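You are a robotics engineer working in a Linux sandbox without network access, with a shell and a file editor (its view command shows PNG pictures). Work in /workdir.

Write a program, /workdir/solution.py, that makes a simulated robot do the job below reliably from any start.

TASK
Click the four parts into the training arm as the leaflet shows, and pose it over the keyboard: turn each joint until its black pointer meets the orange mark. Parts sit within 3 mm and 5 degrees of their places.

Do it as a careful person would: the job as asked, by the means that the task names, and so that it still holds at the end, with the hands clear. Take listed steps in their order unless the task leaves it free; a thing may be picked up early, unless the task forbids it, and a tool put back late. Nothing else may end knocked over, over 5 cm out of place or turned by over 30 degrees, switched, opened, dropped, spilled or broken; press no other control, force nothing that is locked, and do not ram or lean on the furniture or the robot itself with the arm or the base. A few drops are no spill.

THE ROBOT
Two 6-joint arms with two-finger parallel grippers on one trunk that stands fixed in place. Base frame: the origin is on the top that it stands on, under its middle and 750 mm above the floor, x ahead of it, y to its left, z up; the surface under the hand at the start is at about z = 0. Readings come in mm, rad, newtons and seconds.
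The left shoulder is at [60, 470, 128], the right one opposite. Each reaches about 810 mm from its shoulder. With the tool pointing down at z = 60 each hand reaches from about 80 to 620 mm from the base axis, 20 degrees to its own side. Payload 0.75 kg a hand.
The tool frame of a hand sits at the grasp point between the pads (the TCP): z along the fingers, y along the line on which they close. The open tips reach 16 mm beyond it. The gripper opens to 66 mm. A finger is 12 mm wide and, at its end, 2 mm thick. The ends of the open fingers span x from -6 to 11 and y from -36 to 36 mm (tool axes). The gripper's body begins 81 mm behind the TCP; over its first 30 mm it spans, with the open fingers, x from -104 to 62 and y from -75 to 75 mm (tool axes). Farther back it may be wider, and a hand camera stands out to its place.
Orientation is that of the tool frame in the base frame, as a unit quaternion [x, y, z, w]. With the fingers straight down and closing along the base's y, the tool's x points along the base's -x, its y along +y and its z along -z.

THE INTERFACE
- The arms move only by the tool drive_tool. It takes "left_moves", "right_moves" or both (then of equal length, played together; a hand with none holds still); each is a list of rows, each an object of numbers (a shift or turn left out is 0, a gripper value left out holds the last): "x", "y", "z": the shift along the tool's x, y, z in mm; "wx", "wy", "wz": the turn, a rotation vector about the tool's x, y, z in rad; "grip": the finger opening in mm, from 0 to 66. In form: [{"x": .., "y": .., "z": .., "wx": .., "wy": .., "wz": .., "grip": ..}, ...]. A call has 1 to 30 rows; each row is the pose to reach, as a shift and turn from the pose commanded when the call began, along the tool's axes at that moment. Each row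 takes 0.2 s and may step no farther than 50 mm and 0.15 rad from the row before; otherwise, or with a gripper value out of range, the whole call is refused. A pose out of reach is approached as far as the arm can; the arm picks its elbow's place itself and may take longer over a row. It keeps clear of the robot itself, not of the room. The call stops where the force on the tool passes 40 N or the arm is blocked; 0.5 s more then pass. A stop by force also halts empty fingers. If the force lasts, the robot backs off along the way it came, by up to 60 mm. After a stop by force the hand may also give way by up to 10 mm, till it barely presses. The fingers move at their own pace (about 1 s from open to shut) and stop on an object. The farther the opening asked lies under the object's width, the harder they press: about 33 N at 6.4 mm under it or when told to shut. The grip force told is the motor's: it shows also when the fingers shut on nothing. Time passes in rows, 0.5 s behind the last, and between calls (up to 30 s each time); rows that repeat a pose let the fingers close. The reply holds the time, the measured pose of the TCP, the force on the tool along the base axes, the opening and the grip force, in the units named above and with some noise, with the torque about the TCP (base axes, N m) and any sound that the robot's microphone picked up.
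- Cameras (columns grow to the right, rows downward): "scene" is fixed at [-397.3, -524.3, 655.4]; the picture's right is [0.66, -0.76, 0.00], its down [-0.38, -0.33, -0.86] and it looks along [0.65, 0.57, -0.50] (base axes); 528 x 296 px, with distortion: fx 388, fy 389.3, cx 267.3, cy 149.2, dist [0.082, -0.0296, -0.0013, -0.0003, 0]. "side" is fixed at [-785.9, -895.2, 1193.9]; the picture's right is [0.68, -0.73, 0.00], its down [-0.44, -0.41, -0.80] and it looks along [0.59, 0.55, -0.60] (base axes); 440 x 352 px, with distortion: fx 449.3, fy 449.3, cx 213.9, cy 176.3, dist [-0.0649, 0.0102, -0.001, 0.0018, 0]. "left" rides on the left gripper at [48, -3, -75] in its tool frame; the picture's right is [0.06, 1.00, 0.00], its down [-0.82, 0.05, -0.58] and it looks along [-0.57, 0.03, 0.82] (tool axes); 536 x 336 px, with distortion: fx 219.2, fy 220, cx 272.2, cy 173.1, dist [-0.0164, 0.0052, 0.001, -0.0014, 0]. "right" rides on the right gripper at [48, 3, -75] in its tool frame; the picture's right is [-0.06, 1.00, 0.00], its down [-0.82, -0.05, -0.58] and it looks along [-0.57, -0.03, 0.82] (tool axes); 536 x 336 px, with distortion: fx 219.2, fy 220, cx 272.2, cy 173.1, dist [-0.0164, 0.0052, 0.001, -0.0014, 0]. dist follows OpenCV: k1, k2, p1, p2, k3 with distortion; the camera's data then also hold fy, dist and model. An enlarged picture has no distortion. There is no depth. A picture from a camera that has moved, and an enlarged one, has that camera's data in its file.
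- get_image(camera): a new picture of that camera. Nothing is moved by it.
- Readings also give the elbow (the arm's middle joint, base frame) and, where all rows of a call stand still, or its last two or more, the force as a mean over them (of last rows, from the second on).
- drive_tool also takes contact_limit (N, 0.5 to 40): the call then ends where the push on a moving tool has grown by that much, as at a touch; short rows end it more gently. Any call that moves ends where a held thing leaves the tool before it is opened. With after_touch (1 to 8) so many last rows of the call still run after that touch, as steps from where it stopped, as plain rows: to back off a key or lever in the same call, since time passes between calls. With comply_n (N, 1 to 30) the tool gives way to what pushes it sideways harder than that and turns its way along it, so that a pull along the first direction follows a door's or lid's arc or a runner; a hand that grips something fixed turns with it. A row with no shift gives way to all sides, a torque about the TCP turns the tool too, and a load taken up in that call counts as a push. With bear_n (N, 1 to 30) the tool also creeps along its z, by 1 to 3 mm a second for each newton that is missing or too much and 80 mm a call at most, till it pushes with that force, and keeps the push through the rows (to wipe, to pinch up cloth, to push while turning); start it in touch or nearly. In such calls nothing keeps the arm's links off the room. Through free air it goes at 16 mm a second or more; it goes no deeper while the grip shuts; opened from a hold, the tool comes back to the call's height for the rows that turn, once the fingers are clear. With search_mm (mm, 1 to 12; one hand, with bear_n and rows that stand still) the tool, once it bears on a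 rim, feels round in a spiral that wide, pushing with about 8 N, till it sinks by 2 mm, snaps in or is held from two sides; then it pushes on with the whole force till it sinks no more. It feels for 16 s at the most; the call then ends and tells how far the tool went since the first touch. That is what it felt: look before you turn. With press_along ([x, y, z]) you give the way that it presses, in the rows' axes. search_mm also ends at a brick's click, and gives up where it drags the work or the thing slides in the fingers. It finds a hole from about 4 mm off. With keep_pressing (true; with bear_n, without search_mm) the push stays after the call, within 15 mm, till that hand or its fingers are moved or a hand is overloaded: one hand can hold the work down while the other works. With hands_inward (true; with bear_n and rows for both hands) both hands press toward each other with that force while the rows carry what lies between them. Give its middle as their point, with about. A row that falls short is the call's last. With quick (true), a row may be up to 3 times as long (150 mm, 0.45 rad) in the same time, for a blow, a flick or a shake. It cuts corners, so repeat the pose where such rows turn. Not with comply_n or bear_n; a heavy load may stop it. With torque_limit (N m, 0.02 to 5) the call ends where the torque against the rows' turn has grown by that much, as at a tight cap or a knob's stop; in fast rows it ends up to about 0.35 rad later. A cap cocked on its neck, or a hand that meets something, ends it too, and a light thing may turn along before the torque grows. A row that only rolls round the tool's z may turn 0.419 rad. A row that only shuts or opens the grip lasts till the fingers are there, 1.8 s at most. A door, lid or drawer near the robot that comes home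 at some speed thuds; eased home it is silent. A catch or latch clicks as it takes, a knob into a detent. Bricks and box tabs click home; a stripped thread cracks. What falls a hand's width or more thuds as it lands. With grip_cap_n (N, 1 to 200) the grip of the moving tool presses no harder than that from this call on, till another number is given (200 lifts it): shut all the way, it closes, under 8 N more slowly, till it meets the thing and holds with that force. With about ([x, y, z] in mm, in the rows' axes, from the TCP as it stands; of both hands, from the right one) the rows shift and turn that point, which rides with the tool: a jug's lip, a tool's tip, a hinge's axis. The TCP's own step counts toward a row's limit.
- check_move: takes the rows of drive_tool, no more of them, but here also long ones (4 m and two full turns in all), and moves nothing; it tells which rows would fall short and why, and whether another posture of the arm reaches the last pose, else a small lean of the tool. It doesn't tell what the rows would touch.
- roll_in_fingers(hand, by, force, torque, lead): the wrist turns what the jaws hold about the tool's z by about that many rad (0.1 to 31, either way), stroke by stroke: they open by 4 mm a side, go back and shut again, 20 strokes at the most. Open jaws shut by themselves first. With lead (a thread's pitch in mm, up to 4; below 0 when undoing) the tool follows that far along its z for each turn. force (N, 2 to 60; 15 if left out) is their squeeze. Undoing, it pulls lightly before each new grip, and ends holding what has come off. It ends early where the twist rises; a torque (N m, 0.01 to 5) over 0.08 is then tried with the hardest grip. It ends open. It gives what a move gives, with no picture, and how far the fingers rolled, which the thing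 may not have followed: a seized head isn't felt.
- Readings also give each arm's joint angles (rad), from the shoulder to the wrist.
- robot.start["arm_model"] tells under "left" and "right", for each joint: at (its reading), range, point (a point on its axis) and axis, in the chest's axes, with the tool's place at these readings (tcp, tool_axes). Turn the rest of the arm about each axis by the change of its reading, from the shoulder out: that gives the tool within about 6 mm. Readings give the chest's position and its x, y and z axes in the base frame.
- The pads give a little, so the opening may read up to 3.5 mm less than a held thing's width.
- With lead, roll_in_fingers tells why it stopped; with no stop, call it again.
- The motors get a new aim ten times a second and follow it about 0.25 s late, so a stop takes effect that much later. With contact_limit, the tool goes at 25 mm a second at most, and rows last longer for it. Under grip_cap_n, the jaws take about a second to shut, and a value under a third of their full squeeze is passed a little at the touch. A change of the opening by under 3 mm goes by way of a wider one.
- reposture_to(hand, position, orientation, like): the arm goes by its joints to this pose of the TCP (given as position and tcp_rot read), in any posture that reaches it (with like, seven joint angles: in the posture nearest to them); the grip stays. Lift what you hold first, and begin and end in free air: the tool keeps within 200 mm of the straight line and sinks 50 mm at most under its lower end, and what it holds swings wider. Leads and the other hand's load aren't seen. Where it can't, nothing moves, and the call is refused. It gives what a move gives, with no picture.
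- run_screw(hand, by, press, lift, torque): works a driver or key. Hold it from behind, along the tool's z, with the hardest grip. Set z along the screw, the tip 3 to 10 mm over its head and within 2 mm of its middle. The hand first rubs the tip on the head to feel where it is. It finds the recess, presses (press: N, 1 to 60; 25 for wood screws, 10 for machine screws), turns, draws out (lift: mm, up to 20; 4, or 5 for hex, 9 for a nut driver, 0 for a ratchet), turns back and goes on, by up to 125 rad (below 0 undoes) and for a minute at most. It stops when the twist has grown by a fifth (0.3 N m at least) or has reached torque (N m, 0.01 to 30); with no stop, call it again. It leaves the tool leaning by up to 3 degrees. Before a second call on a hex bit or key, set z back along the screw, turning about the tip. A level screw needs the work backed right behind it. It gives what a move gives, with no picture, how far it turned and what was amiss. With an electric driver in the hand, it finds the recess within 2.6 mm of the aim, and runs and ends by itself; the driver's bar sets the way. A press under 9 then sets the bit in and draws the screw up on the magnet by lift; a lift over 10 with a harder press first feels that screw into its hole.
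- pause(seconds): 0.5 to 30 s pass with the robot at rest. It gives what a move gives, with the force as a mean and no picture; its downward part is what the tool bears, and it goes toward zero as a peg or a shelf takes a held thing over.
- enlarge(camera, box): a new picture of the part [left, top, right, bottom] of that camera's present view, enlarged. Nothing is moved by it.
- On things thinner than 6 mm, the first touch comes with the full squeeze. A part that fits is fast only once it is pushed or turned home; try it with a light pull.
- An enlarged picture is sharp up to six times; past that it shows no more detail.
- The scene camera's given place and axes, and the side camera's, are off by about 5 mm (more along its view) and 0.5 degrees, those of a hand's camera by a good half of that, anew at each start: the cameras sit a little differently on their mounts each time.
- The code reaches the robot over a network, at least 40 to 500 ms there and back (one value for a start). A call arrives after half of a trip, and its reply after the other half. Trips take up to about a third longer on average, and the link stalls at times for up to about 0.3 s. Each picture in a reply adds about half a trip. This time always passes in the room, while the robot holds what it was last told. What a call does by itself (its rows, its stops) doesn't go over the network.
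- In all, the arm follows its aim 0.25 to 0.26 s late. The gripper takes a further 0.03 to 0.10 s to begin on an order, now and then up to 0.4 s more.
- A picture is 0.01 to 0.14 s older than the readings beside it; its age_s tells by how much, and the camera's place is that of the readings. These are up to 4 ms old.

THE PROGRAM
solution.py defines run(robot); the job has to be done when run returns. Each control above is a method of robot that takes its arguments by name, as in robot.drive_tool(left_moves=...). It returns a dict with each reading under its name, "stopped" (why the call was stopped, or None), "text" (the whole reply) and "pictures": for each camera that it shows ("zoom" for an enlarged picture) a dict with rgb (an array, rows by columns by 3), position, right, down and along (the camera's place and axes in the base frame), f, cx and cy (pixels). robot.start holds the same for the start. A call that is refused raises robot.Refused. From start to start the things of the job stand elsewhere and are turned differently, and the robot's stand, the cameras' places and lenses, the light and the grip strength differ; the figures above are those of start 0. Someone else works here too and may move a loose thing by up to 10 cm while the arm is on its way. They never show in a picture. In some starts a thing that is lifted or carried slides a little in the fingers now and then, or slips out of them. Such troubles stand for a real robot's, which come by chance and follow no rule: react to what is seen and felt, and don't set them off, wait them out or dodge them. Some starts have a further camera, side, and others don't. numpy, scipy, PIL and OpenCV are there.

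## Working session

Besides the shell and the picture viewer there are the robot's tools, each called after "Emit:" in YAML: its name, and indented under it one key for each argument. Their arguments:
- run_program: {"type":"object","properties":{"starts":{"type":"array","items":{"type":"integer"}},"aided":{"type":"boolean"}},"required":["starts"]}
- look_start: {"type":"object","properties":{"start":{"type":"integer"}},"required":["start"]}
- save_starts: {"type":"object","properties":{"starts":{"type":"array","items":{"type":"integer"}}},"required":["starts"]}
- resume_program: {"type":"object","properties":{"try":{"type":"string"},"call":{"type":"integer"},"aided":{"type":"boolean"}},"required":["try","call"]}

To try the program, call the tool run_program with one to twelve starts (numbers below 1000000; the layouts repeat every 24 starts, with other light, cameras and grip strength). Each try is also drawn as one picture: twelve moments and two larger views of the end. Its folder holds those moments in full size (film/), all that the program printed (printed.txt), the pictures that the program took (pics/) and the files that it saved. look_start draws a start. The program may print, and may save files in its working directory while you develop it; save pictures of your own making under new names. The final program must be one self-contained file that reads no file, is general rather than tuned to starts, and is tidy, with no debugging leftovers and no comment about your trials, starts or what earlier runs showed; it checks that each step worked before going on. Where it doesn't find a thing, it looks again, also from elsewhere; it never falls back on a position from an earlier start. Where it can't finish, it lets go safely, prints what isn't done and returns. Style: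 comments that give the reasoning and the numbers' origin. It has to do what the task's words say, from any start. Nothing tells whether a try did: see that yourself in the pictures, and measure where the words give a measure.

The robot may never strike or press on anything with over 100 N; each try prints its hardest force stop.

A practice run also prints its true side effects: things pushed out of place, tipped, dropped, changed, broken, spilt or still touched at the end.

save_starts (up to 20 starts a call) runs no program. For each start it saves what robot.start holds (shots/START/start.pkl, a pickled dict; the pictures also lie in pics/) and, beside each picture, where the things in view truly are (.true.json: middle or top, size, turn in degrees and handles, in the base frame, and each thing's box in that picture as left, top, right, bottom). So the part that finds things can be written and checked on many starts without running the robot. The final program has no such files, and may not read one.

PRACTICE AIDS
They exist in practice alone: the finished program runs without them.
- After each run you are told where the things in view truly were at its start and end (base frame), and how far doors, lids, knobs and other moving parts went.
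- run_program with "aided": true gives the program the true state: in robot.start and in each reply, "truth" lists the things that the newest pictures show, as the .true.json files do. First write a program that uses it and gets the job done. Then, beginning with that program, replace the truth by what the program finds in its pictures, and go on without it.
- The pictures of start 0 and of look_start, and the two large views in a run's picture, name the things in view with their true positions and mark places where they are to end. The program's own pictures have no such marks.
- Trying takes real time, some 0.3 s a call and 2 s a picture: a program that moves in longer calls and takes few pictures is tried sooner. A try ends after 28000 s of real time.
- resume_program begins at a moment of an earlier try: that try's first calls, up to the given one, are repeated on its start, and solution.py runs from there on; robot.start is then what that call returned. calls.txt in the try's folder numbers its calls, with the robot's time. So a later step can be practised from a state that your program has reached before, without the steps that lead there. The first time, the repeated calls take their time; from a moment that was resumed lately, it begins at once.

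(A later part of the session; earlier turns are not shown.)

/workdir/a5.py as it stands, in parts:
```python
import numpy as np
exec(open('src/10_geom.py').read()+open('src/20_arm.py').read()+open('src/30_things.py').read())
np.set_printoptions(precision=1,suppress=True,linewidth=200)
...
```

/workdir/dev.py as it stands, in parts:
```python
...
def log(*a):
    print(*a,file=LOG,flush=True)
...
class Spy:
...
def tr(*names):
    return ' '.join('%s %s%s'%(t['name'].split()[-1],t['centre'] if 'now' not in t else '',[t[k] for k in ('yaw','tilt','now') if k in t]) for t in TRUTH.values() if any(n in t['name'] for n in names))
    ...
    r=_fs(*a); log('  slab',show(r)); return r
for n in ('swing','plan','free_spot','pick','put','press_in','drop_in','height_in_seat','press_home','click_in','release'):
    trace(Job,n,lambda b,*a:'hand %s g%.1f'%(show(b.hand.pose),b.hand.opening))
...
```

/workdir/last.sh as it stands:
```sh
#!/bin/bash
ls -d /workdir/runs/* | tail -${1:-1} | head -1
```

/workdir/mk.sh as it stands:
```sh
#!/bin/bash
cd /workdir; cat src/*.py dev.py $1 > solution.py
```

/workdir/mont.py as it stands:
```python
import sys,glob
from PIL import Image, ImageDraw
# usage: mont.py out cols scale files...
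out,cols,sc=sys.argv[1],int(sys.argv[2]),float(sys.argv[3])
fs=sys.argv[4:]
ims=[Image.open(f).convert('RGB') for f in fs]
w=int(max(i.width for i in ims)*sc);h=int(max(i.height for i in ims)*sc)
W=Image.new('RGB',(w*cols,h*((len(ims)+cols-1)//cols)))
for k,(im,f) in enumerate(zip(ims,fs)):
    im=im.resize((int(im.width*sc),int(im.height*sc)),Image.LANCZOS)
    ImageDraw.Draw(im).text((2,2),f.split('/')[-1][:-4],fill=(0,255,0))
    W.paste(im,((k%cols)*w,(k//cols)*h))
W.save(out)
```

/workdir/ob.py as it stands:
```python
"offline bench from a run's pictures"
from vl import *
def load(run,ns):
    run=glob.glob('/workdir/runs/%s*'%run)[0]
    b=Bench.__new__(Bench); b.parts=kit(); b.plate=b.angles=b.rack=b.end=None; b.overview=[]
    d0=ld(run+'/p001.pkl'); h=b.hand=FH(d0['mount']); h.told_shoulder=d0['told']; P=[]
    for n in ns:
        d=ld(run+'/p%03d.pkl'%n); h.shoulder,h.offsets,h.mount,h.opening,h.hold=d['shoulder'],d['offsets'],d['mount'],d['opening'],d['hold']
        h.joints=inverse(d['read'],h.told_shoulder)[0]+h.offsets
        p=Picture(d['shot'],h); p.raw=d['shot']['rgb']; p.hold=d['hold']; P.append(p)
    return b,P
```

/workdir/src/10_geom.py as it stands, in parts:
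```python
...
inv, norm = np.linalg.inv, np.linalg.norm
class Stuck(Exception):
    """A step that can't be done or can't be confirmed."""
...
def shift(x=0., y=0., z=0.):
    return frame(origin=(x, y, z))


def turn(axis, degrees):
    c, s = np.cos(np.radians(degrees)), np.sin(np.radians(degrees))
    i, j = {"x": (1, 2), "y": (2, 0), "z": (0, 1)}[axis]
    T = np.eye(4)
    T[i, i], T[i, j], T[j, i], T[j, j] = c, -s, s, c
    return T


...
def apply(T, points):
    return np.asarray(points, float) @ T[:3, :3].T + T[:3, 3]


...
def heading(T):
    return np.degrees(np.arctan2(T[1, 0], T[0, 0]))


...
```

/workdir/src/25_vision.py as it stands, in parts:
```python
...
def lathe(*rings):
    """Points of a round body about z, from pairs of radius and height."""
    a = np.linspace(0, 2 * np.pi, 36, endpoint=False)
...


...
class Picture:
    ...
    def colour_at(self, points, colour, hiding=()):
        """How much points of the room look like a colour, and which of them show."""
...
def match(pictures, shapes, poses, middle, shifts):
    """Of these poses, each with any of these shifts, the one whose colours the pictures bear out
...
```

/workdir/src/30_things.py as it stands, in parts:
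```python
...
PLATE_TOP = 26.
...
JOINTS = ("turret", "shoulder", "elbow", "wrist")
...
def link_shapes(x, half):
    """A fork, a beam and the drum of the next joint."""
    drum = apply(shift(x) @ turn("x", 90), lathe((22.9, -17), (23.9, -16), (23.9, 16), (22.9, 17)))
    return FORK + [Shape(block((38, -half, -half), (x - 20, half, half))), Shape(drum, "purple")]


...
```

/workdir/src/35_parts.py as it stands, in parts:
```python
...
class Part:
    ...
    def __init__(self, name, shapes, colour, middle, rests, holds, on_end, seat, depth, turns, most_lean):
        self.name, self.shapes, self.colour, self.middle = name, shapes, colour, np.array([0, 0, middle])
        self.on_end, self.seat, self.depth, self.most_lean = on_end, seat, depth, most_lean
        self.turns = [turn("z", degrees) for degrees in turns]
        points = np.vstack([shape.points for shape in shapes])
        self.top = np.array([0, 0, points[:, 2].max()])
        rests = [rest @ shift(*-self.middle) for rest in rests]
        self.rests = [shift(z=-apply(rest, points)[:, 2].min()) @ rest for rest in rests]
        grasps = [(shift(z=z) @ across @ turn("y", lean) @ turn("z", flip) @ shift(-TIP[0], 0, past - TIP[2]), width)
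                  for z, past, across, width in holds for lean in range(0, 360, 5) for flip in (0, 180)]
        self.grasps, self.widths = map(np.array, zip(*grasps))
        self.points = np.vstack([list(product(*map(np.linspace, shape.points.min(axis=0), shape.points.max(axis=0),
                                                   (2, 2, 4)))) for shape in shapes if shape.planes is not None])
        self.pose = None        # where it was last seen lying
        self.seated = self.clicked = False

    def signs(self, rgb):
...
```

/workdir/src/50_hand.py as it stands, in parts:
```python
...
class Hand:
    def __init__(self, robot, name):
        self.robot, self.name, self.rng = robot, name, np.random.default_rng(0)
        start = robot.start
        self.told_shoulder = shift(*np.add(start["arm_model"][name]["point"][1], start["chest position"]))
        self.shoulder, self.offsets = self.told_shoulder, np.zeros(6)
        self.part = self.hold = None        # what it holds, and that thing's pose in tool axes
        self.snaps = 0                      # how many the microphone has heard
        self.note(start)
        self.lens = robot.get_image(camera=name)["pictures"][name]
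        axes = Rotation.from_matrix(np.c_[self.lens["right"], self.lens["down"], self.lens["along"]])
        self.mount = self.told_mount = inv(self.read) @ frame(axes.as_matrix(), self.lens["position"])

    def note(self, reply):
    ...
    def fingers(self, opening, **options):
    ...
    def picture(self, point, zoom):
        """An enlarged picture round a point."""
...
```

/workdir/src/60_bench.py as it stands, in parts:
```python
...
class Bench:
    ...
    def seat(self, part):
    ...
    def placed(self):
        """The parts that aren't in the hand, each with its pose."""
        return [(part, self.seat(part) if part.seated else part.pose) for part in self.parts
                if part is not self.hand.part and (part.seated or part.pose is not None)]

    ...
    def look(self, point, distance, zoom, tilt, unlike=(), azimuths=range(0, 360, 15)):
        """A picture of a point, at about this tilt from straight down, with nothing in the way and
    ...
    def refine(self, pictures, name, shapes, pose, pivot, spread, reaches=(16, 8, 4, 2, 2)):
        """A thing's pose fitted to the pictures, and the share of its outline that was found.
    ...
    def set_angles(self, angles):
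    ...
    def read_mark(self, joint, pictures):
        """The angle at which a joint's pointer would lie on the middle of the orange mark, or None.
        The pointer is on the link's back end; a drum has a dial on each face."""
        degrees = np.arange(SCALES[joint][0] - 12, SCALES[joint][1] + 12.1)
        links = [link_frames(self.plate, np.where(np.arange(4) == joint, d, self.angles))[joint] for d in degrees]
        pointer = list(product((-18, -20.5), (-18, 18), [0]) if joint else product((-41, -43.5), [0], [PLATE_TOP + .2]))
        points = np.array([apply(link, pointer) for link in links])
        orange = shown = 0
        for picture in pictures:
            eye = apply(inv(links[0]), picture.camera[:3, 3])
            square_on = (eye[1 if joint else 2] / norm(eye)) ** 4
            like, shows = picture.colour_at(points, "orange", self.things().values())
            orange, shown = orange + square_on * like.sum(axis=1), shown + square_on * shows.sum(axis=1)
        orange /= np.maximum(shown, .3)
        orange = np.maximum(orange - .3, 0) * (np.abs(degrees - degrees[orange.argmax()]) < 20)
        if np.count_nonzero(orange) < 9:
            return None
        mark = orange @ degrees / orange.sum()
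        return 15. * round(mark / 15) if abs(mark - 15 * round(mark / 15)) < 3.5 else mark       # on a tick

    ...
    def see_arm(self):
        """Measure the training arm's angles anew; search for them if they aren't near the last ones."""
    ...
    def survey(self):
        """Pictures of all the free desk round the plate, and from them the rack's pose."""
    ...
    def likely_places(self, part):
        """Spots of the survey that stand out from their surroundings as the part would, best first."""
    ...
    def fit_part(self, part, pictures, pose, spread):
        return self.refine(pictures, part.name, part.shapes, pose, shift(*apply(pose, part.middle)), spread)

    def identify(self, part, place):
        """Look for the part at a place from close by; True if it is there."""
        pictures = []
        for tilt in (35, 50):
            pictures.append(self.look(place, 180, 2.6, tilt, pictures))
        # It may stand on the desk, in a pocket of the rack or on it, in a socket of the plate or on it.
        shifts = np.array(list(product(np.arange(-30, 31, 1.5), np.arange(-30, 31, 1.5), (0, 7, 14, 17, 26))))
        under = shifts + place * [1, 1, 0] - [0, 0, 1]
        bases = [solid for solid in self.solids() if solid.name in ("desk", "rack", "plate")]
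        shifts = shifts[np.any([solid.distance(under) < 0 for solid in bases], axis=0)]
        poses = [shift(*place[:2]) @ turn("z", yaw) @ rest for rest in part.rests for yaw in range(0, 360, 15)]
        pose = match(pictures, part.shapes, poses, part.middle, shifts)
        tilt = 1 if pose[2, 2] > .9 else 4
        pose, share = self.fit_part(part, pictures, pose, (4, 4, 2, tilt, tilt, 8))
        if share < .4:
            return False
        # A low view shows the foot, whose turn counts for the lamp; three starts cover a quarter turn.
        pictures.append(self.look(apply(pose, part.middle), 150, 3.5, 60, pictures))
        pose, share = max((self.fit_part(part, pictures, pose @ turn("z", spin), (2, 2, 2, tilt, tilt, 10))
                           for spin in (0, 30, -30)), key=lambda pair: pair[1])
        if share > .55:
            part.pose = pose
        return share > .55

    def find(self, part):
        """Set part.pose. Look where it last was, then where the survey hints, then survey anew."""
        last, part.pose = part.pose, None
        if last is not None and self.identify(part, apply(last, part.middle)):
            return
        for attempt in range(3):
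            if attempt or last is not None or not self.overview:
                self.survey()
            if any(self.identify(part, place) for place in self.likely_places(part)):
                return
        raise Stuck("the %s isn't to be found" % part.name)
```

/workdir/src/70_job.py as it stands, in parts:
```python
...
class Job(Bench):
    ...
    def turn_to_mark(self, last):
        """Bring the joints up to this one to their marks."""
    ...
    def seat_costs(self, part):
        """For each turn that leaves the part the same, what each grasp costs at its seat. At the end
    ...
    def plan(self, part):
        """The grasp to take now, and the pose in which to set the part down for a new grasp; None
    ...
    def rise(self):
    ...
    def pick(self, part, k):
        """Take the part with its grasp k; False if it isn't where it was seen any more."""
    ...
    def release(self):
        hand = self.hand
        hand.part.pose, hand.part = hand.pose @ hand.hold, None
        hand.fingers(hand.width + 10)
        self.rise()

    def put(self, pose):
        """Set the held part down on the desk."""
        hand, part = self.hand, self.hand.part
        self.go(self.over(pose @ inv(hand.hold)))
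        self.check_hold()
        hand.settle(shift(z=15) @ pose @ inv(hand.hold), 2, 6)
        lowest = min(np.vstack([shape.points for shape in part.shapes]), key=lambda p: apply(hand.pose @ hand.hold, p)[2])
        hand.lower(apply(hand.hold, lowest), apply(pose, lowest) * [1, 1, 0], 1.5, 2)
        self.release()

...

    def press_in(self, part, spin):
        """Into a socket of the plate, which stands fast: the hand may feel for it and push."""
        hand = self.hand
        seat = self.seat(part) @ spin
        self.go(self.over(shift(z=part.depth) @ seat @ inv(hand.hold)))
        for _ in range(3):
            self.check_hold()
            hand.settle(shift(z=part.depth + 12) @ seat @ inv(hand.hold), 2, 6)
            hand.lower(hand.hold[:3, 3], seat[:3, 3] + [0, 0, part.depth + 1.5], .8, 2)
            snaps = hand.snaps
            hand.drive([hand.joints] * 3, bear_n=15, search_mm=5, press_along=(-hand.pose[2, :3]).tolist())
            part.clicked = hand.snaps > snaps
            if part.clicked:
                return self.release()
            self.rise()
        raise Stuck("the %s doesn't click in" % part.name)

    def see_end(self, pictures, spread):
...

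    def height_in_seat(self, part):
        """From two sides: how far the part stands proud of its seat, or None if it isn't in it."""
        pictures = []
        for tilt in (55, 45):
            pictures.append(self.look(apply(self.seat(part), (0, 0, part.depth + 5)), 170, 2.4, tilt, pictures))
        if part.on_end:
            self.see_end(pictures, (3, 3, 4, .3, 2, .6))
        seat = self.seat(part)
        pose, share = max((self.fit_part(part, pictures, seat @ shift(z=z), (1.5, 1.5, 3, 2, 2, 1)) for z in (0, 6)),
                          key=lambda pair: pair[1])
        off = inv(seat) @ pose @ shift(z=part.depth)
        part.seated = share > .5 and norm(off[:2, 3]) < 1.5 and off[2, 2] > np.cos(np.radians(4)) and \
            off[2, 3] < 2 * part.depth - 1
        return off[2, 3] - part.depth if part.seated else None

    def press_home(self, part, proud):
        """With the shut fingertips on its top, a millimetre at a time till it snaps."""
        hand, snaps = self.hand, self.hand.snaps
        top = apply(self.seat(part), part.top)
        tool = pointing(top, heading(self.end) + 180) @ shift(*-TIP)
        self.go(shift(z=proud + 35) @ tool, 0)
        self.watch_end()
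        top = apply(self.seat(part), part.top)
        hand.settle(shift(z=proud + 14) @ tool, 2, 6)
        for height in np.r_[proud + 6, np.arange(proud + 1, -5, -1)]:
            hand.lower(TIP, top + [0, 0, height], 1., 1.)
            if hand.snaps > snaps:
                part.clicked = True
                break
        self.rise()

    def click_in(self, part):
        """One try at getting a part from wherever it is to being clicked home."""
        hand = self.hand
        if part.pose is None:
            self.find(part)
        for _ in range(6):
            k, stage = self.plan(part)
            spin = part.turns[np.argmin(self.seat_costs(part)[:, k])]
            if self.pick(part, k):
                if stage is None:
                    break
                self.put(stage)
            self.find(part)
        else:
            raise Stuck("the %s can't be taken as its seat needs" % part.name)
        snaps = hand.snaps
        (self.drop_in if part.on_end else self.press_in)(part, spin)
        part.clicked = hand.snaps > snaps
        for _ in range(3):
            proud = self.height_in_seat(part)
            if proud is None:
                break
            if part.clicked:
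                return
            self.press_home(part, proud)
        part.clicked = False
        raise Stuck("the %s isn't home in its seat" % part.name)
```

View /workdir/v/a.png

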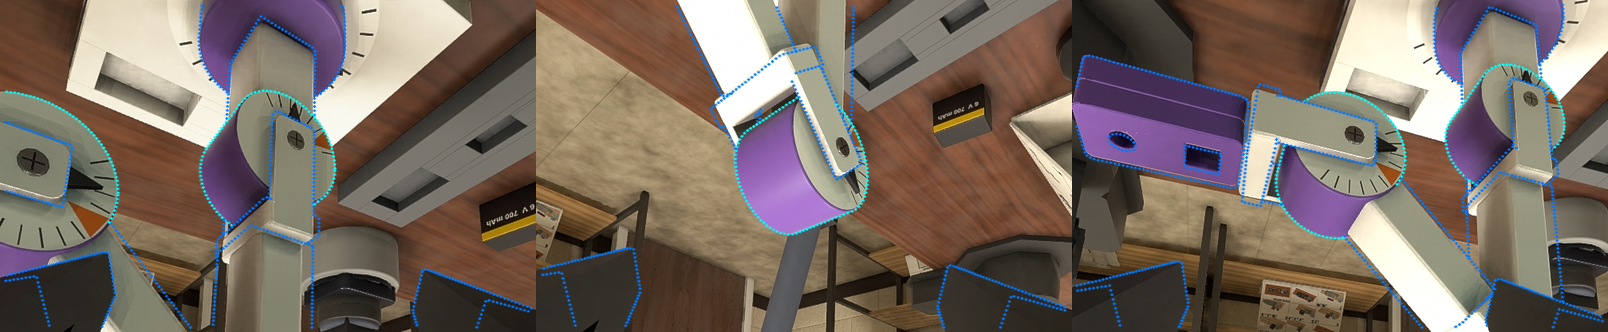

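```bash
cd /workdir && python3 - <<'EOF'
p='src/30_things.py'; s=open(p).read()
s=s.replace("lathe((22.9, -17), (23.9, -16), (23.9, 16), (22.9, 17))","lathe((23.3, -16.2), (23.9, -15.6), (23.9, 15.6), (23.3, 16.2))")
open(p,'w').write(s)
p='src/60_bench.py'; s=open(p).read()
s=s.replace("(-18, 18), [0])","(-16.2, 16.2), [0])")
open(p,'w').write(s)
p='src/50_hand.py'; s=open(p).read()
s=s.replace('''        self.part = self.hold = None        # what it holds, and that thing's pose in tool axes
''','''        self.part = self.hold = self.width = None       # what it holds, its pose in tool axes and its width
''')
open(p,'w').write(s)
p='src/70_job.py'; s=open(p).read()
a=s.index('    def height_in_seat'); b=s.index('    def press_home')
s=s[:a]+'''    def inspect(self, part):
        """From two sides: how far the part stands proud of its seat, or None if it isn't in it.
        If it is caught askew at the socket, part.pose says how; if it is gone, where it may be."""
        pictures, part.seated = [], True
        for tilt in (55, 45):
            pictures.append(self.look(apply(self.seat(part), (0, 0, part.depth + 5)), 170, 2.4, tilt, pictures))
        if part.on_end:
            self.see_end(pictures, (3, 3, 4, .3, 2, .6))
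        seat, part.seated = self.seat(part), False
        mouth = seat @ shift(z=part.depth)
        poses = [mouth @ turn("z", towards) @ turn("y", tilt) @ turn("z", -towards)
                 for tilt in (0, 12, 25, 40) for towards in range(0, 360, 30 if tilt else 360)]
        shifts = np.array(list(product(np.arange(-9, 10, 1.5), np.arange(-9, 10, 1.5), np.linspace(-part.depth, 0, 11))))
        starts = [(seat, 1.5, 2), (match(pictures, part.shapes, poses, part.middle, shifts), 2, 5)]
        pose, share = max((self.fit_part(part, pictures, start, (mm, mm, 3, tilt, tilt, 1)) for start, mm, tilt in starts),
                          key=lambda pair: pair[1])
        off = inv(seat) @ pose
        part.seated = share > .5 and norm(off[:2, 3]) < 1.5 and off[2, 2] > np.cos(np.radians(4)) and off[2, 3] < part.depth / 2
        part.pose, part.lost = pose, share <= .5
        return off[2, 3] if part.seated else None

'''+s[b:]
a=s.index('    def click_in')
s=s[:a]+'''    def bring(self, part):
        """Take the part from where it lies, and into its socket or to a better lie."""
        if part.lost:
            self.find(part)
        k, stage = self.plan(part)
        spin = part.turns[np.argmin(self.seat_costs(part)[:, k])]
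        part.seated = part.clicked = False
        if not self.pick(part, k):
            part.lost = True
        elif stage is not None:
            self.put(stage)
            part.lost = True
        else:
            (self.drop_in if part.on_end else self.press_in)(part, spin)

    def free_hand(self):
        """After a mishap: put back what is still held, and get the hand up into free air."""
        hand = self.hand
        hand.note(hand.robot.pause(seconds=.5))
        if hand.part:
            hand.part.lost = True
            if hand.opening > hand.width - 4:
                self.rise()
                return self.put(hand.part.pose)
            hand.part.pose, hand.part = hand.pose @ hand.hold, None
        self.rise()

    def click_in(self, part):
        """Whatever happens to the part on the way, go on from where it then is."""
        trouble = "the %s doesn't get to its seat" % part.name
        for _ in range(12):
            try:
                at_seat = part.seated or norm((inv(self.seat(part)) @ part.pose)[:2, 3]) < 20
                proud = self.inspect(part) if at_seat else None
                if proud is not None and part.clicked and proud < 2:
                    return
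                if proud is not None and part.on_end:
                    self.press_home(part, proud)
                else:
                    self.bring(part)
            except Stuck as mishap:
                trouble = str(mishap)
                self.free_hand()
        raise Stuck(trouble)
'''
s=s.replace('''    def press_in(self, part, spin):''','''    def press_in(self, part, spin):''')
s=s.replace('''        hand.part.pose, hand.part = hand.pose @ hand.hold, None
        hand.fingers(hand.width + 10)
''','''        hand.part.pose, hand.part = hand.pose @ hand.hold, None
        hand.fingers(hand.width + 10)
''')
s=s.replace('''apply(pose, lowest) * [1, 1, 0], 1.5, 2)''','''np.r_[apply(pose, lowest)[:2], floor], 1., 2)''')
s=s.replace('''        lowest = min(np.vstack([shape.points for shape in part.shapes]), key=lambda p: apply(hand.pose @ hand.hold, p)[2])
''','''        points = np.vstack([shape.points for shape in part.shapes])
        lowest, floor = points[np.argmin(apply(hand.pose @ hand.hold, points)[:, 2])], apply(pose, points)[:, 2].min()
''')
s=s.replace('"""Set the held part down on the desk."""','"""Set the held part down."""')
open(p,'w').write(s)
p='src/35_parts.py'; s=open(p).read()
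s=s.replace('''        self.seated = self.clicked = False
''','''        self.lost = True        # it has to be looked for, near that pose first
        self.seated = self.clicked = False
''')
open(p,'w').write(s)
p='src/60_bench.py'; s=open(p).read()
s=s.replace('''        if share > .55:
            part.pose = pose
''','''        if share > .55:
            part.pose, part.lost = pose, False
''')
a=s.index('    def find(self')
s=s[:a]+'''    def find(self, part):
        """Set part.pose. Look where it last was, or under that; then survey anew and follow the hints."""
        last, part.pose = part.pose, None
        try:
            if last is not None and self.identify(part, np.minimum(apply(last, part.middle), [np.inf, np.inf, 35])):
                return
            for attempt in range(3):
                if attempt or last is not None or not self.overview:
                    self.survey()
                if any(self.identify(part, place) for place in self.likely_places(part)):
                    return
            raise Stuck("the %s isn't to be found" % part.name)
        finally:
            if part.lost:
                part.pose = last
'''
s=s.replace('''                if part is not self.hand.part and (part.seated or part.pose is not None)]''','''                if part is not self.hand.part and (part.seated or not part.lost)]''')
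a=s.index('    def find(self')
s=s[:a]+'''    def find(self, part):
        """Look for a lost part where it last was, or under that; then survey anew and follow the hints."""
        if part.pose is not None:
            place, standing = apply(part.pose, part.middle), apply(part.rests[0], part.middle)
            if self.identify(part, np.r_[place[:2], min(place[2], standing[2] + PLATE_TOP)]):
                return
        for attempt in range(3):
            if attempt or part.pose is not None or not self.overview:
                self.survey()
            if any(self.identify(part, place) for place in self.likely_places(part)):
                return
        raise Stuck("the %s isn't to be found" % part.name)
'''
open(p,'w').write(s)
EOF
cat > src/90_run.py <<'EOF'


def run(robot):
    job = Job(robot)
    radio, battery, lamp, stylus = job.parts
    steps = [("finding the training arm and its marks", job.get_bearings),
             ("finding the parts", lambda: [job.find(part) for part in (stylus, lamp, radio, battery)])]
    steps += [("clicking in the " + part.name, lambda part=part: job.click_in(part)) for part in (radio, battery)]
    steps += [("turning the " + name, lambda joint=joint: job.turn_to_mark(joint)) for joint, name in enumerate(JOINTS)]
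    for part in (lamp, stylus):
        steps += [("clicking in the " + part.name, lambda part=part: job.click_in(part)),
                  ("bringing the pointers back to their marks", lambda: (job.see_arm(), job.turn_to_mark(3)))]
    for k, (_, step) in enumerate(steps):
        try:
            step()
        except (Stuck, robot.Refused) as trouble:
            print("Not done: %s (%s)." % ("; ".join(name for name, _ in steps[k:]), trouble))
            return
    print("Done.")
EOF
python3 - <<'EOF'
p='/workdir/dev.py'; s=open(p).read()
s=s.replace("'height_in_seat'","'inspect','free_hand'")
s+='''
def state(b):
    h=b.hand
    return dict(cal=(h.shoulder,h.offsets,h.mount),b={k:getattr(b,k) for k in ('plate','angles','marks','rack','end')},parts=[{k:getattr(p,k) for k in ('pose','lost','seated','clicked')} for p in b.parts])
def checkpoint(cls,name):
    f=getattr(cls,name)
    def g(self,*a,**k):
        if not self.hand.part and self.marks is not None: pickle.dump(state(self),open('state%d.pkl'%NCALL[0],'wb'))
        return f(self,*a,**k)
    setattr(cls,name,g)
for n in ('bring','turn_to_mark','press_home','inspect','see_arm'): checkpoint(Job,n)
def restore(robot,run,call):
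    import glob
    d=pickle.load(open(glob.glob('/workdir/runs/%s/state%d.pkl'%(run,call))[0],'rb')); NCALL[0]=call
    robot=Spy(robot); s0=pickle.load(open('/workdir/shots/%d/start.pkl'%int(run.split('start')[1]),'rb')) if 'arm_model' not in robot.start else None
    if s0: robot.start=dict(robot.start,arm_model=s0['arm_model'])
    if 'left_position' not in robot.start: robot.start=dict(robot.start,**{k:v for k,v in robot.pause(seconds=.5).items() if k.startswith(('left','right','chest'))})
    b=Job(robot); b.hand.shoulder,b.hand.offsets,b.hand.mount=d['cal']; b.__dict__.update(d['b'])
    for p,v in zip(b.parts,d['parts']): p.__dict__.update(v)
    return b
_run=run
def run(robot):
    t0=time.time(); global print
    _print=print; print=log
    try: _run(Spy(robot))
    finally: print=_print; log('real %.0f s'%(time.time()-t0),tr('training','radio','battery','lamp','stylus'))
'''
open(p,'w').write(s)
EOF
./mk.sh && python3 -c "import solution" && rm -f log.txt
```

```text
(no output)
```

Emit:
run_program:
  starts: [0]
  aided: true

```text
start 0: the program crashed; ended at 9 s after 6 calls; force stops 0; side effects: none; picture: runs/036_start0/film.png
truly, at the start (base frame, mm): battery pack middle [152.0, -51.0, 18.0], turned -7.0 degrees; radio receiver middle [282.0, 144.0, 25.0], turned 177.0 degrees; signal lamp middle [366.0, 90.0, 16.0], turned 40.0 degrees; stylus middle [307.0, 53.0, 63.0], turned 2.0 degrees; usb stick middle [372.0, -192.0, 154.0], turned -177.0 degrees; training arm elbow middle [192.0, 274.0, 166.0], turned to 45.0 degrees (shut -75.0, open 45.0); training arm wrist middle [192.0, 348.0, 145.0], turned to -45.0 degrees (shut -75.0, open 75.0); training arm shoulder middle [192.0, 210.0, 196.0], turned to 0.0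 degrees (shut -30.0, open 75.0); left mouse button middle [322.0, -44.0, 23.0], slid to -0.0 (shut 0.0, open 1.0); scroll wheel middle [325.0, -59.0, 22.0], turned to -0.0 degrees (shut 0.0, open 360.0); right mouse button middle [318.0, -73.0, 23.0], slid to -0.0 (shut 0.0, open 1.0); disc tray middle [451.0, -214.0, 262.0], slid to 0.0 (shut 0.0, open 130.0); mouse middle [295.0, -55.0, 18.0], turned -98.0 degrees; keypad point key middle [469.0, 21.0, 20.0], slid to -0.0 (shut 0.0, open 4.0); keypad enter key middle [479.0, 2.0, 21.0], slid to -0.0 (shut 0.0, open 4.0); keypad zero key middle [468.0, 49.0, 20.0], slid to -0.0 (shut 0.0, open 4.0)
truly, at the end (base frame, mm): battery pack middle [152.0, -51.0, 18.0], turned -7.0 degrees; radio receiver middle [282.0, 144.0, 25.0], turned 177.0 degrees; signal lamp middle [366.0, 90.0, 16.0], turned 40.0 degrees; stylus middle [307.0, 53.0, 63.0], turned 2.0 degrees; usb stick middle [372.0, -192.0, 154.0], turned -177.0 degrees; training arm elbow middle [192.0, 274.0, 166.0], turned to 45.0 degrees (shut -75.0, open 45.0); training arm shoulder middle [192.0, 210.0, 196.0], turned to 0.0 degrees (shut -30.0, open 75.0); left mouse button middle [322.0, -44.0, 23.0], slid to -0.0 (shut 0.0, open 1.0); scroll wheel middle [325.0, -59.0, 22.0], turned to -0.0 degrees (shut 0.0, open 360.0); right mouse button middle [318.0, -73.0, 23.0], slid to -0.0 (shut 0.0, open 1.0); training arm wrist middle [192.0, 348.0, 145.0], turned to -45.0 degrees (shut -75.0, open 75.0); disc tray middle [451.0, -214.0, 262.0], slid to 0.0 (shut 0.0, open 130.0); mouse middle [295.0, -55.0, 18.0], turned -98.0 degrees; keypad point key middle [469.0, 21.0, 20.0], slid to -0.0 (shut 0.0, open 4.0); keypad enter key middle [479.0, 2.0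, 21.0], slid to -0.0 (shut 0.0, open 4.0); keypad zero key middle [468.0, 49.0, 20.0], slid to -0.0 (shut 0.0, open 4.0)
truly, parts that move: training arm elbow turns from -75 (shut) to 45 (open) degrees: 45 at the start, 45 to 45 on the way, 45 at the end; training arm wrist turns from -75 (shut) to 75 (open) degrees: -45 at the start, -45 to -45 on the way, -45 at the end; training arm shoulder turns from -30 (shut) to 75 (open) degrees: 0 at the start, 0 to 0 on the way, 0 at the end; left mouse button slides from 0 (shut) to 1 (open) mm: -0 at the start, -0 to -0 on the way, -0 at the end; scroll wheel turns from 0 (shut) to 360 (open) degrees: -0 at the start, -0 to -0 on the way, -0 at the end; right mouse button slides from 0 (shut) to 1 (open) mm: -0 at the start, -0 to -0 on the way, -0 at the end; disc tray slides from 0 (shut) to 130 (open) mm: 0 at the start, 0 to 0 on the way, 0 at the end; keypad point key slides from 0 (shut) to 4 (open) mm: -0 at the start, -0 to -0 on the way, -0 at the end
Traceback (most recent call last):
  File "solution.py", line 1562, in run
    try: _run(Spy(robot))
         ~~~~^^^^^^^^^^^^
  File "solution.py", line 1455, in run
    step()
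    ~~~~^^
  File "solution.py", line 1521, in g
    try: r=f(self,*a,**k)
           ~^^^^^^^^^^^^^
  File "solution.py", line 995, in get_bearings
    pictures, x = self.find_plate()
                  ~~~~~~~~~~~~~~~^^
  File "solution.py", line 905, in find_plate
    plate, merit = find_slab(cells, (white - .4) * count * (cells[..., 1] > -50), (75, 75), range(-30, 31, 3))
                   ~~~~~~~~~^^^^^^^^^^^^^^^^^^^^^^^^^^^^^^^^^^^^^^^^^^^^^^^^^^^^^^^^^^^^^^^^^^^^^^^^^^^^^^^^^^
  File "solution.py", line 1534, in find_slab
    r=_fs(*a); log('  slab',show(r)); return r
               ~~~^^^^^^^^^^^^^^^^^^
  File "solution.py", line 1467, in log
    print(*a,file=LOG,flush=True)
    ~~~~~^^^^^^^^^^^^^^^^^^^^^^^^
TypeError: log() got an unexpected keyword argument 'file'
```

```bash
cd /workdir && sed -n '/^plan/,$p' $(./last.sh)/log.txt | cut -c1-170
```

```text
(no output)
```

```bash
cd /workdir && sed -i 's/    print(\*a,file=LOG,flush=True)/    LOG.write(" ".join(map(str,a))+"\\n"); LOG.flush()/' dev.py && sed -i 's/at_seat = part.seated or norm((inv(self.seat(part)) @ part.pose)\[:2, 3\]) < 20/at_seat = apart(self.seat(part), part.pose)[0] < part.depth + 25/' src/70_job.py && ./mk.sh
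```

```text
(no output)
```

Emit:
run_program:
  starts: [0]
  aided: true

```text
start 0: the program ran to its end; ended at 495 s after 178 calls; force stops 0; side effects: none; picture: runs/037_start0/film.png
truly, at the start (base frame, mm): battery pack middle [152.0, -51.0, 18.0], turned -7.0 degrees; radio receiver middle [282.0, 144.0, 25.0], turned 177.0 degrees; signal lamp middle [366.0, 90.0, 16.0], turned 40.0 degrees; stylus middle [307.0, 53.0, 63.0], turned 2.0 degrees; usb stick middle [372.0, -192.0, 154.0], turned -177.0 degrees; training arm elbow middle [192.0, 274.0, 166.0], turned to 45.0 degrees (shut -75.0, open 45.0); training arm wrist middle [192.0, 348.0, 145.0], turned to -45.0 degrees (shut -75.0, open 75.0); training arm shoulder middle [192.0, 210.0, 196.0], turned to 0.0 degrees (shut -30.0, open 75.0); left mouse button middle [322.0, -44.0, 23.0], slid to -0.0 (shut 0.0, open 1.0); scroll wheel middle [325.0, -59.0, 22.0], turned to -0.0 degrees (shut 0.0, open 360.0); right mouse button middle [318.0, -73.0, 23.0], slid to -0.0 (shut 0.0, open 1.0); disc tray middle [451.0, -214.0, 262.0], slid to 0.0 (shut 0.0, open 130.0); mouse middle [295.0, -55.0, 18.0], turned -98.0 degrees; keypad point key middle [469.0, 21.0, 20.0], slid to -0.0 (shut 0.0, open 4.0); keypad enter key middle [479.0, 2.0, 21.0], slid to -0.0 (shut 0.0, open 4.0); keypad zero key middle [468.0, 49.0, 20.0], slid to -0.0 (shut 0.0, open 4.0)
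truly, at the end (base frame, mm): battery pack middle [152.0, -51.0, 18.0], turned -7.0 degrees; radio receiver middle [282.0, 144.0, 25.0], turned 177.0 degrees; signal lamp middle [366.0, 90.0, 16.0], turned 40.0 degrees; stylus middle [307.0, 53.0, 63.0], turned 2.0 degrees; training arm shoulder middle [192.0, 210.0, 196.0], turned to 0.0 degrees (shut -30.0, open 75.0); training arm turret middle [192.0, 210.0, 68.0], turned to 90.0 degrees (shut -45.0, open 135.0); arm kit rack middle [207.0, 50.0, 40.0], turned 2.0 degrees; training arm middle [170.0, 210.0, 13.0], turned -90.0 degrees; training arm elbow middle [192.0, 274.0, 166.0], turned to 45.0 degrees (shut -75.0, open 45.0); training arm leaflet middle [265.0, -285.0, 115.0], turned -90.0 degrees; eject button middle [388.0, -222.0, 255.0], slid to -0.0 (shut 0.0, open 1.0); training arm wrist middle [192.0, 348.0, 145.0], turned to -45.0 degrees (shut -75.0, open 75.0); mouse middle [295.0, -55.0, 18.0], turned -98.0 degrees; left mouse button middle [322.0, -44.0, 23.0], slid to -0.0 (shut 0.0, open 1.0); usb stick middle [330.0, -441.0, 8.0], turned -22.0 degrees; disc tray middle [451.0, -214.0, 262.0], slid to 0.0 (shut 0.0, open 130.0)
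truly, parts that move: training arm elbow turns from -75 (shut) to 45 (open) degrees: 45 at the start, 45 to 45 on the way, 45 at the end; training arm wrist turns from -75 (shut) to 75 (open) degrees: -45 at the start, -45 to -45 on the way, -45 at the end; training arm shoulder turns from -30 (shut) to 75 (open) degrees: 0 at the start, 0 to 0 on the way, 0 at the end; left mouse button slides from 0 (shut) to 1 (open) mm: -0 at the start, -0 to -0 on the way, -0 at the end; scroll wheel turns from 0 (shut) to 360 (open) degrees: -0 at the start, -0 to -0 on the way, -0 at the end; right mouse button slides from 0 (shut) to 1 (open) mm: -0 at the start, -0 to -0 on the way, -0 at the end; disc tray slides from 0 (shut) to 130 (open) mm: 0 at the start, 0 to 0 on the way, 0 at the end; keypad point key slides from 0 (shut) to 4 (open) mm: -0 at the start, -0 to -0 on the way, -0 at the end
```

```bash
cd /workdir && sed -n '/^plan/,$p' $(./last.sh)/log.txt | grep -v "f... \(identify\|check_hold\)" | cut -c1-150
```

```text
(no output)
```

```bash
cd /workdir && tail -n +9 $(./last.sh)/log.txt | cut -c1-170
```

```text
  f004 calibrate 0.85 [164.63, 209.71, -0.49, 90.21, -0.11, 44.89, -44.12] [5, 6, 7, 8]
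  f005 calibrate 0.82 [164.37, 209.75, -0.28, 90.11, -0.2, 44.93, -44.06] [9, 10, 11, 12]
read_mark(0, ..) c39-39 t100 -> 15.00 
read_mark(1, ..) c39-39 t100 -> 60.00 
read_mark(2, ..) c39-39 t100 -> -45.00 
read_mark(3, ..) c39-39 t100 -> -15.00 
get_bearings() c2-39 t100 -> None [164.4 209.7   0. ] y-0.3 t0.0 [ 90.1  -0.2  44.9 -44.1] marks [ 15.  60. -45. -15.] | elbow [45.0] wrist [-45.0] shoulder [0.0] leaflet
  slab ([204.  51.   0.] y3.0 t0.0, 0.45)
  f006 survey 0.91 [-3.73, -1.3, -0.0, 0.0, 0.01, -1.64] [15, 16, 17, 18]
survey() c39-54 t137 -> None [200.3  49.5  -0. ] y1.4 t0.0
likely_places(stylus) c54-54 t137 -> ([300.  51.  95.], [135. -45.  20.], [357.  48.  20.], [387.  42.  20.]) 
  f007 identify 0.90 [-0.18, -0.22, -0.28, -0.05, 0.03, -0.3] [19, 20]
  f008 identify 0.79 [-0.02, -0.59, 0.25, 0.13, -0.04, 4.59] [19, 20, 21]
  f009 identify 0.79 [-0.02, -0.59, 0.25, 0.13, -0.04, 4.59] [19, 20, 21]
  f010 identify 0.79 [-0.02, -0.59, 0.25, 0.13, -0.04, 4.59] [19, 20, 21]
identify(stylus, [300.  51.  95.]) c54-61 t160 -> True [301.3  51.8  20. ] y19.3 t0.1 | stylus [307.0, 53.0, 63.0][2.0, 0]
likely_places(signal) c61-61 t160 -> ([360.  87.  20.]) 
  f011 identify 0.81 [0.16, 0.38, 0.41, -0.87, -0.2, -13.57] [22, 23]
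  f012 identify 0.87 [0.11, -0.07, -0.16, -0.33, 0.13, -5.72] [22, 23, 24]
  f013 identify 0.73 [0.11, -0.08, -0.2, -0.29, 0.05, 1.37] [22, 23, 24]
  f014 identify 0.86 [0.09, -0.07, -0.17, -0.34, 0.74, 21.66] [22, 23, 24]
identify(signal, [360.  87.  20.]) c61-67 t175 -> True [360.2  88.4   0.3] y40.7 t1.2 | lamp [366.0, 90.0, 16.0][40.0, 0]
likely_places(radio) c67-67 t175 -> ([276. 144.  20.]) 
  f015 identify 0.98 [-0.04, 0.4, 0.11, -0.17, -0.08, -3.48] [25, 26]
  f016 identify 0.86 [0.19, 0.15, 0.16, 0.62, 0.3, 0.16] [25, 26, 27]
  f017 identify 0.86 [0.18, 0.15, 0.15, 0.56, 0.37, -29.8] [25, 26, 27]
  f018 identify 0.86 [0.19, 0.14, 0.16, 0.65, 0.21, 30.1] [25, 26, 27]
identify(radio, [276. 144.  20.]) c67-76 t201 -> True [276.1 143.2   0.3] y-3.3 t0.5 | receiver [282.0, 144.0, 25.0][177.0, 0]
likely_places(battery) c76-76 t201 -> ([132. -51.  20.], [105.  45.  20.], [294.  51.  35.], [192.  51.  20.]) 
  f019 identify 0.19 [7.01, 2.79, -0.66, 11.16, 3.35, 1.56] [28, 29]
identify(battery, [132. -51.  20.]) c76-82 t220 -> False None | pack [152.0, -51.0, 18.0][-7.0, 0]
  f020 identify 0.10 [3.63, 2.88, 3.51, -1.71, -4.63, 2.46] [30, 31]
identify(battery, [105.  45.  20.]) c82-87 t232 -> False None | pack [152.0, -51.0, 18.0][-7.0, 0]
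  f021 identify 0.03 [3.52, -1.28, -0.42, 1.2, -0.55, -7.15] [32, 33]
identify(battery, [294.  51.  35.]) c87-92 t245 -> False None | pack [152.0, -51.0, 18.0][-7.0, 0]
  f022 identify 0.15 [-2.77, -2.74, -3.64, -4.88, -0.4, 0.95] [34, 35]
identify(battery, [192.  51.  20.]) c92-98 t264 -> False None | pack [152.0, -51.0, 18.0][-7.0, 0]
  slab ([204.  51.   0.] y3.0 t0.0, 0.45)
  f023 survey 0.96 [-3.09, -1.62, -0.02, 0.01, 0.0, -1.65] [38, 39, 40, 41]
survey() c98-115 t309 -> None [201.   49.2  -0. ] y1.4 t0.0
likely_places(battery) c115-115 t309 -> ([141. -48.  20.], [60. 12. 35.], [417. 228.  35.], [306.  39.  20.]) 
  f024 identify 0.23 [1.54, -1.94, 0.48, -1.54, -0.81, 8.1] [42, 43]
identify(battery, [141. -48.  20.]) c115-120 t327 -> False None | pack [152.0, -51.0, 18.0][-7.0, 0]
  f025 identify 0.05 [-0.1, 2.13, 2.81, -0.85, 2.26, 1.48] [44, 45]
identify(battery, [60. 12. 35.]) c120-125 t339 -> False None | pack [152.0, -51.0, 18.0][-7.0, 0]
  f026 identify 0.10 [5.2, -1.11, 2.18, -3.73, 2.12, -1.29] [46, 47]
identify(battery, [417. 228.  35.]) c125-130 t353 -> False None | pack [152.0, -51.0, 18.0][-7.0, 0]
  f027 identify 0.08 [-3.08, -1.62, -1.03, 0.21, 2.38, -12.71] [48, 49]
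identify(battery, [306.  39.  20.]) c130-137 t373 -> False None | pack [152.0, -51.0, 18.0][-7.0, 0]
  slab ([204.  51.   0.] y3.0 t0.0, 0.45)
  f028 survey 0.91 [-2.74, -1.68, 0.02, -0.02, 0.06, -1.52] [52, 53, 54, 55]
survey() c137-154 t419 -> None [201.3  49.2   0. ] y1.5 t0.1
likely_places(battery) c154-154 t419 -> ([138. -48.  20.], [  63. -330.   35.], [417.  45.  35.], [57. -3. 35.]) 
  f029 identify 0.35 [0.29, -1.5, 0.64, -1.51, -0.01, 7.66] [56, 57]
identify(battery, [138. -48.  20.]) c154-160 t442 -> False None | pack [152.0, -51.0, 18.0][-7.0, 0]
  f030 identify 0.01 [0.43, 0.22, 0.02, 0.03, -0.07, 0.19] [58, 59]
identify(battery, [  63. -330.   35.]) c160-167 t465 -> False None | pack [152.0, -51.0, 18.0][-7.0, 0]
  f031 identify 0.14 [1.98, 2.51, 1.1, 0.34, -2.13, 1.38] [60, 61]
identify(battery, [417.  45.  35.]) c167-173 t481 -> False None | pack [152.0, -51.0, 18.0][-7.0, 0]
  f032 identify 0.05 [-0.12, 0.53, 0.09, -0.25, -0.2, -2.01] [62, 63]
identify(battery, [57. -3. 35.]) c173-178 t495 -> False None | pack [152.0, -51.0, 18.0][-7.0, 0]
Not done: finding the parts; clicking in the radio receiver; clicking in the battery pack; turning the turret; turning the shoulder; turning the elbow; turning the wrist;
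real 344 s pack [152.0, -51.0, 18.0][-7.0, 0] receiver [282.0, 144.0, 25.0][177.0, 0] lamp [366.0, 90.0, 16.0][40.0, 0] stylus [307.0, 53.0, 63.0][2.0, 0] elbow [45.0] wr
```

```bash
cd /workdir && R=$(./last.sh); python3 mont.py v/a.png 1 1 $R/f019* $R/f024* $R/f029*
```

```text
(no output)
```

View /workdir/v/a.png

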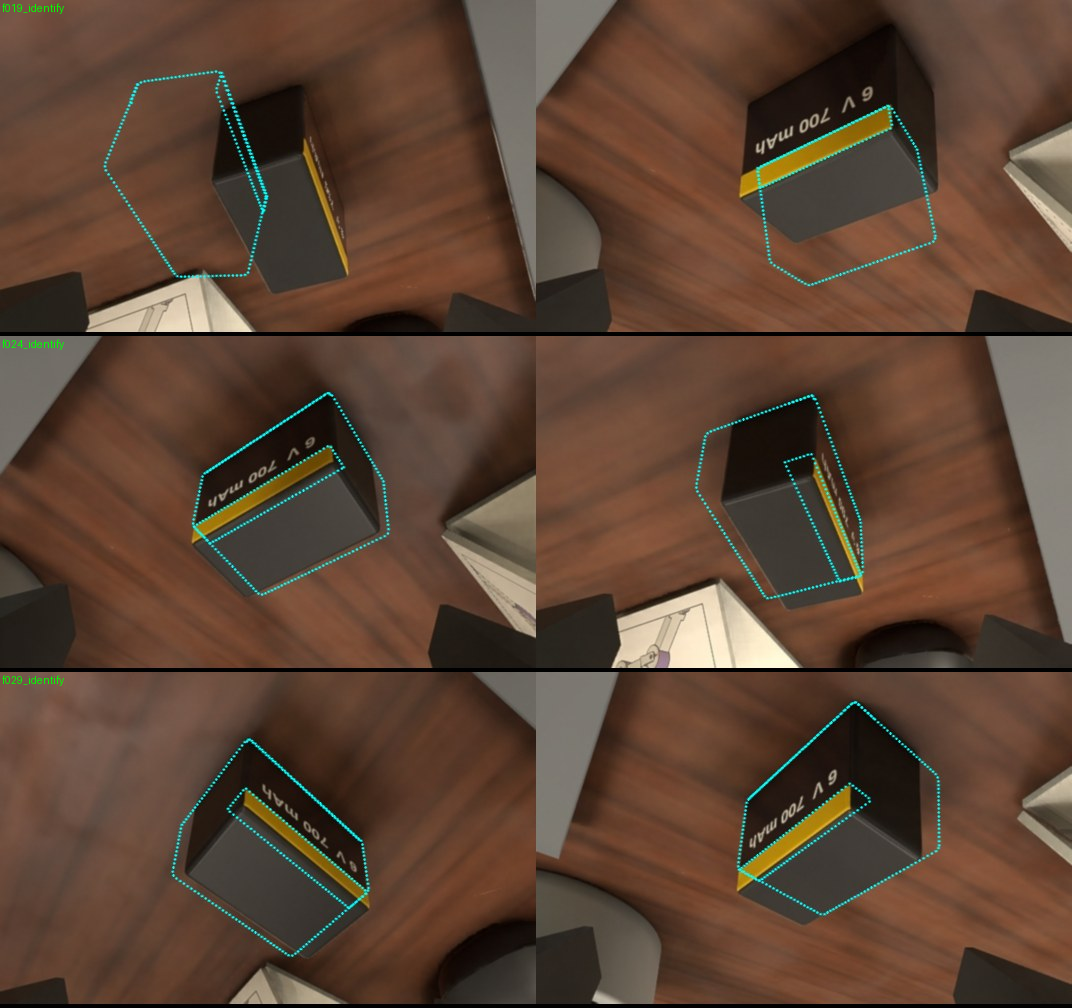

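```bash
cd /workdir && python3 - <<'EOF'
p='src/60_bench.py'; s=open(p).read()
a=s.index('        poses = [shift(*place[:2])'); b=s.index('        if share < .4:')
s=s[:a]+'''        fits = []
        for rest in part.rests:
            poses = [shift(*place[:2]) @ turn("z", yaw) @ rest for yaw in range(0, 360, 12)]
            tilt = 1 if rest[2, 2] > .9 else 4
            pose = match(pictures, part.shapes, poses, part.middle, shifts)
            fits.append(self.fit_part(part, pictures, pose, (4, 4, 2, tilt, tilt, 8)) + (tilt,))
        pose, share, tilt = max(fits, key=lambda found: found[1])
'''+s[b:]
open(p,'w').write(s)
EOF
cat > t.py <<'EOF'
from ob import *
import vl,time
_f=vl.fit
def f(*a):
    x,s=_f(*a); print('%.2f'%s,end=' '); return x,s
vl.fit=f
for ns,place in (((28,29),(132,-51,20)),((42,43),(141,-48,20)),((56,57),(138,-48,20)),((30,31),(105,45,20))):
    b,P=load('037',ns); b.plate=shift(164.4,209.7)@turn('z',-.3); b.set_angles([90,0,45,-45]); b.rack=shift(201,49.2)@turn('z',1.4)
    class O: bulk=lambda s:[]
    b.other=O(); it=iter(P+P[:1]); b.look=lambda *a:next(it)
    t0=time.time(); ok=b.identify(b.parts[1],np.array(place,float)); p=b.parts[1].pose
    print(ok,p is not None and (p[:3,3],heading(p)),'%.1fs'%(time.time()-t0))
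EOF
python3 t.py; ./mk.sh
```

```text
0.68 0.31 0.21 0.16 0.65 0.65 0.16 True (array([144.97, -51.29,   0.35]), np.float64(172.49938159568725)) 2.9s
0.65 0.23 0.20 0.17 0.65 0.31 0.14 True (array([144.81, -51.64,   0.3 ]), np.float64(172.4527895857676)) 2.9s
0.73 0.35 0.18 0.14 0.71 0.71 0.71 True (array([144.79, -51.27,  -0.06]), np.float64(172.52491449151404)) 4.1s
0.03 0.04 0.01 0.49 0.53 0.07 0.52 False False 3.4s
```

```bash
cd /workdir && python3 - <<'EOF'
p='src/60_bench.py'; s=open(p).read()
s=s.replace('''        return self.refine(pictures, part.name, part.shapes, pose, shift(*apply(pose, part.middle)), spread)
''','''        """Like refine; an outline doesn't count unless the part's bright colour is where it belongs."""
        pose, share = self.refine(pictures, part.name, part.shapes, pose, shift(*apply(pose, part.middle)), spread)
        bright = [shape.points.mean(axis=0) + (x, 0, 0) for shape in part.shapes if shape.colour == part.colour
                  for x in (-5, 0, 5)]
        seen = max(picture.colour_at(apply(pose, bright), part.colour)[0].max() for picture in pictures)
        return pose, share if seen > .4 else share / 2
''')
s=s.replace('''        if share > .55:
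            part.pose, part.lost = pose, False
        return share > .55''','''        if share > .45:
            part.pose, part.lost = pose, False
        return share > .45''')
open(p,'w').write(s)
EOF
python3 t.py; ./mk.sh
```

```text
0.68 0.31 0.21 0.16 0.65 0.65 0.16 True (array([144.97, -51.29,   0.35]), np.float64(172.49938159568725)) 3.7s
0.65 0.23 0.20 0.17 0.65 0.31 0.14 True (array([144.81, -51.64,   0.3 ]), np.float64(172.4527895857676)) 4.3s
0.73 0.35 0.18 0.14 0.71 0.71 0.71 True (array([144.79, -51.27,  -0.06]), np.float64(172.52491449151404)) 3.8s
0.03 0.04 0.01 0.49 False False 3.1s
```

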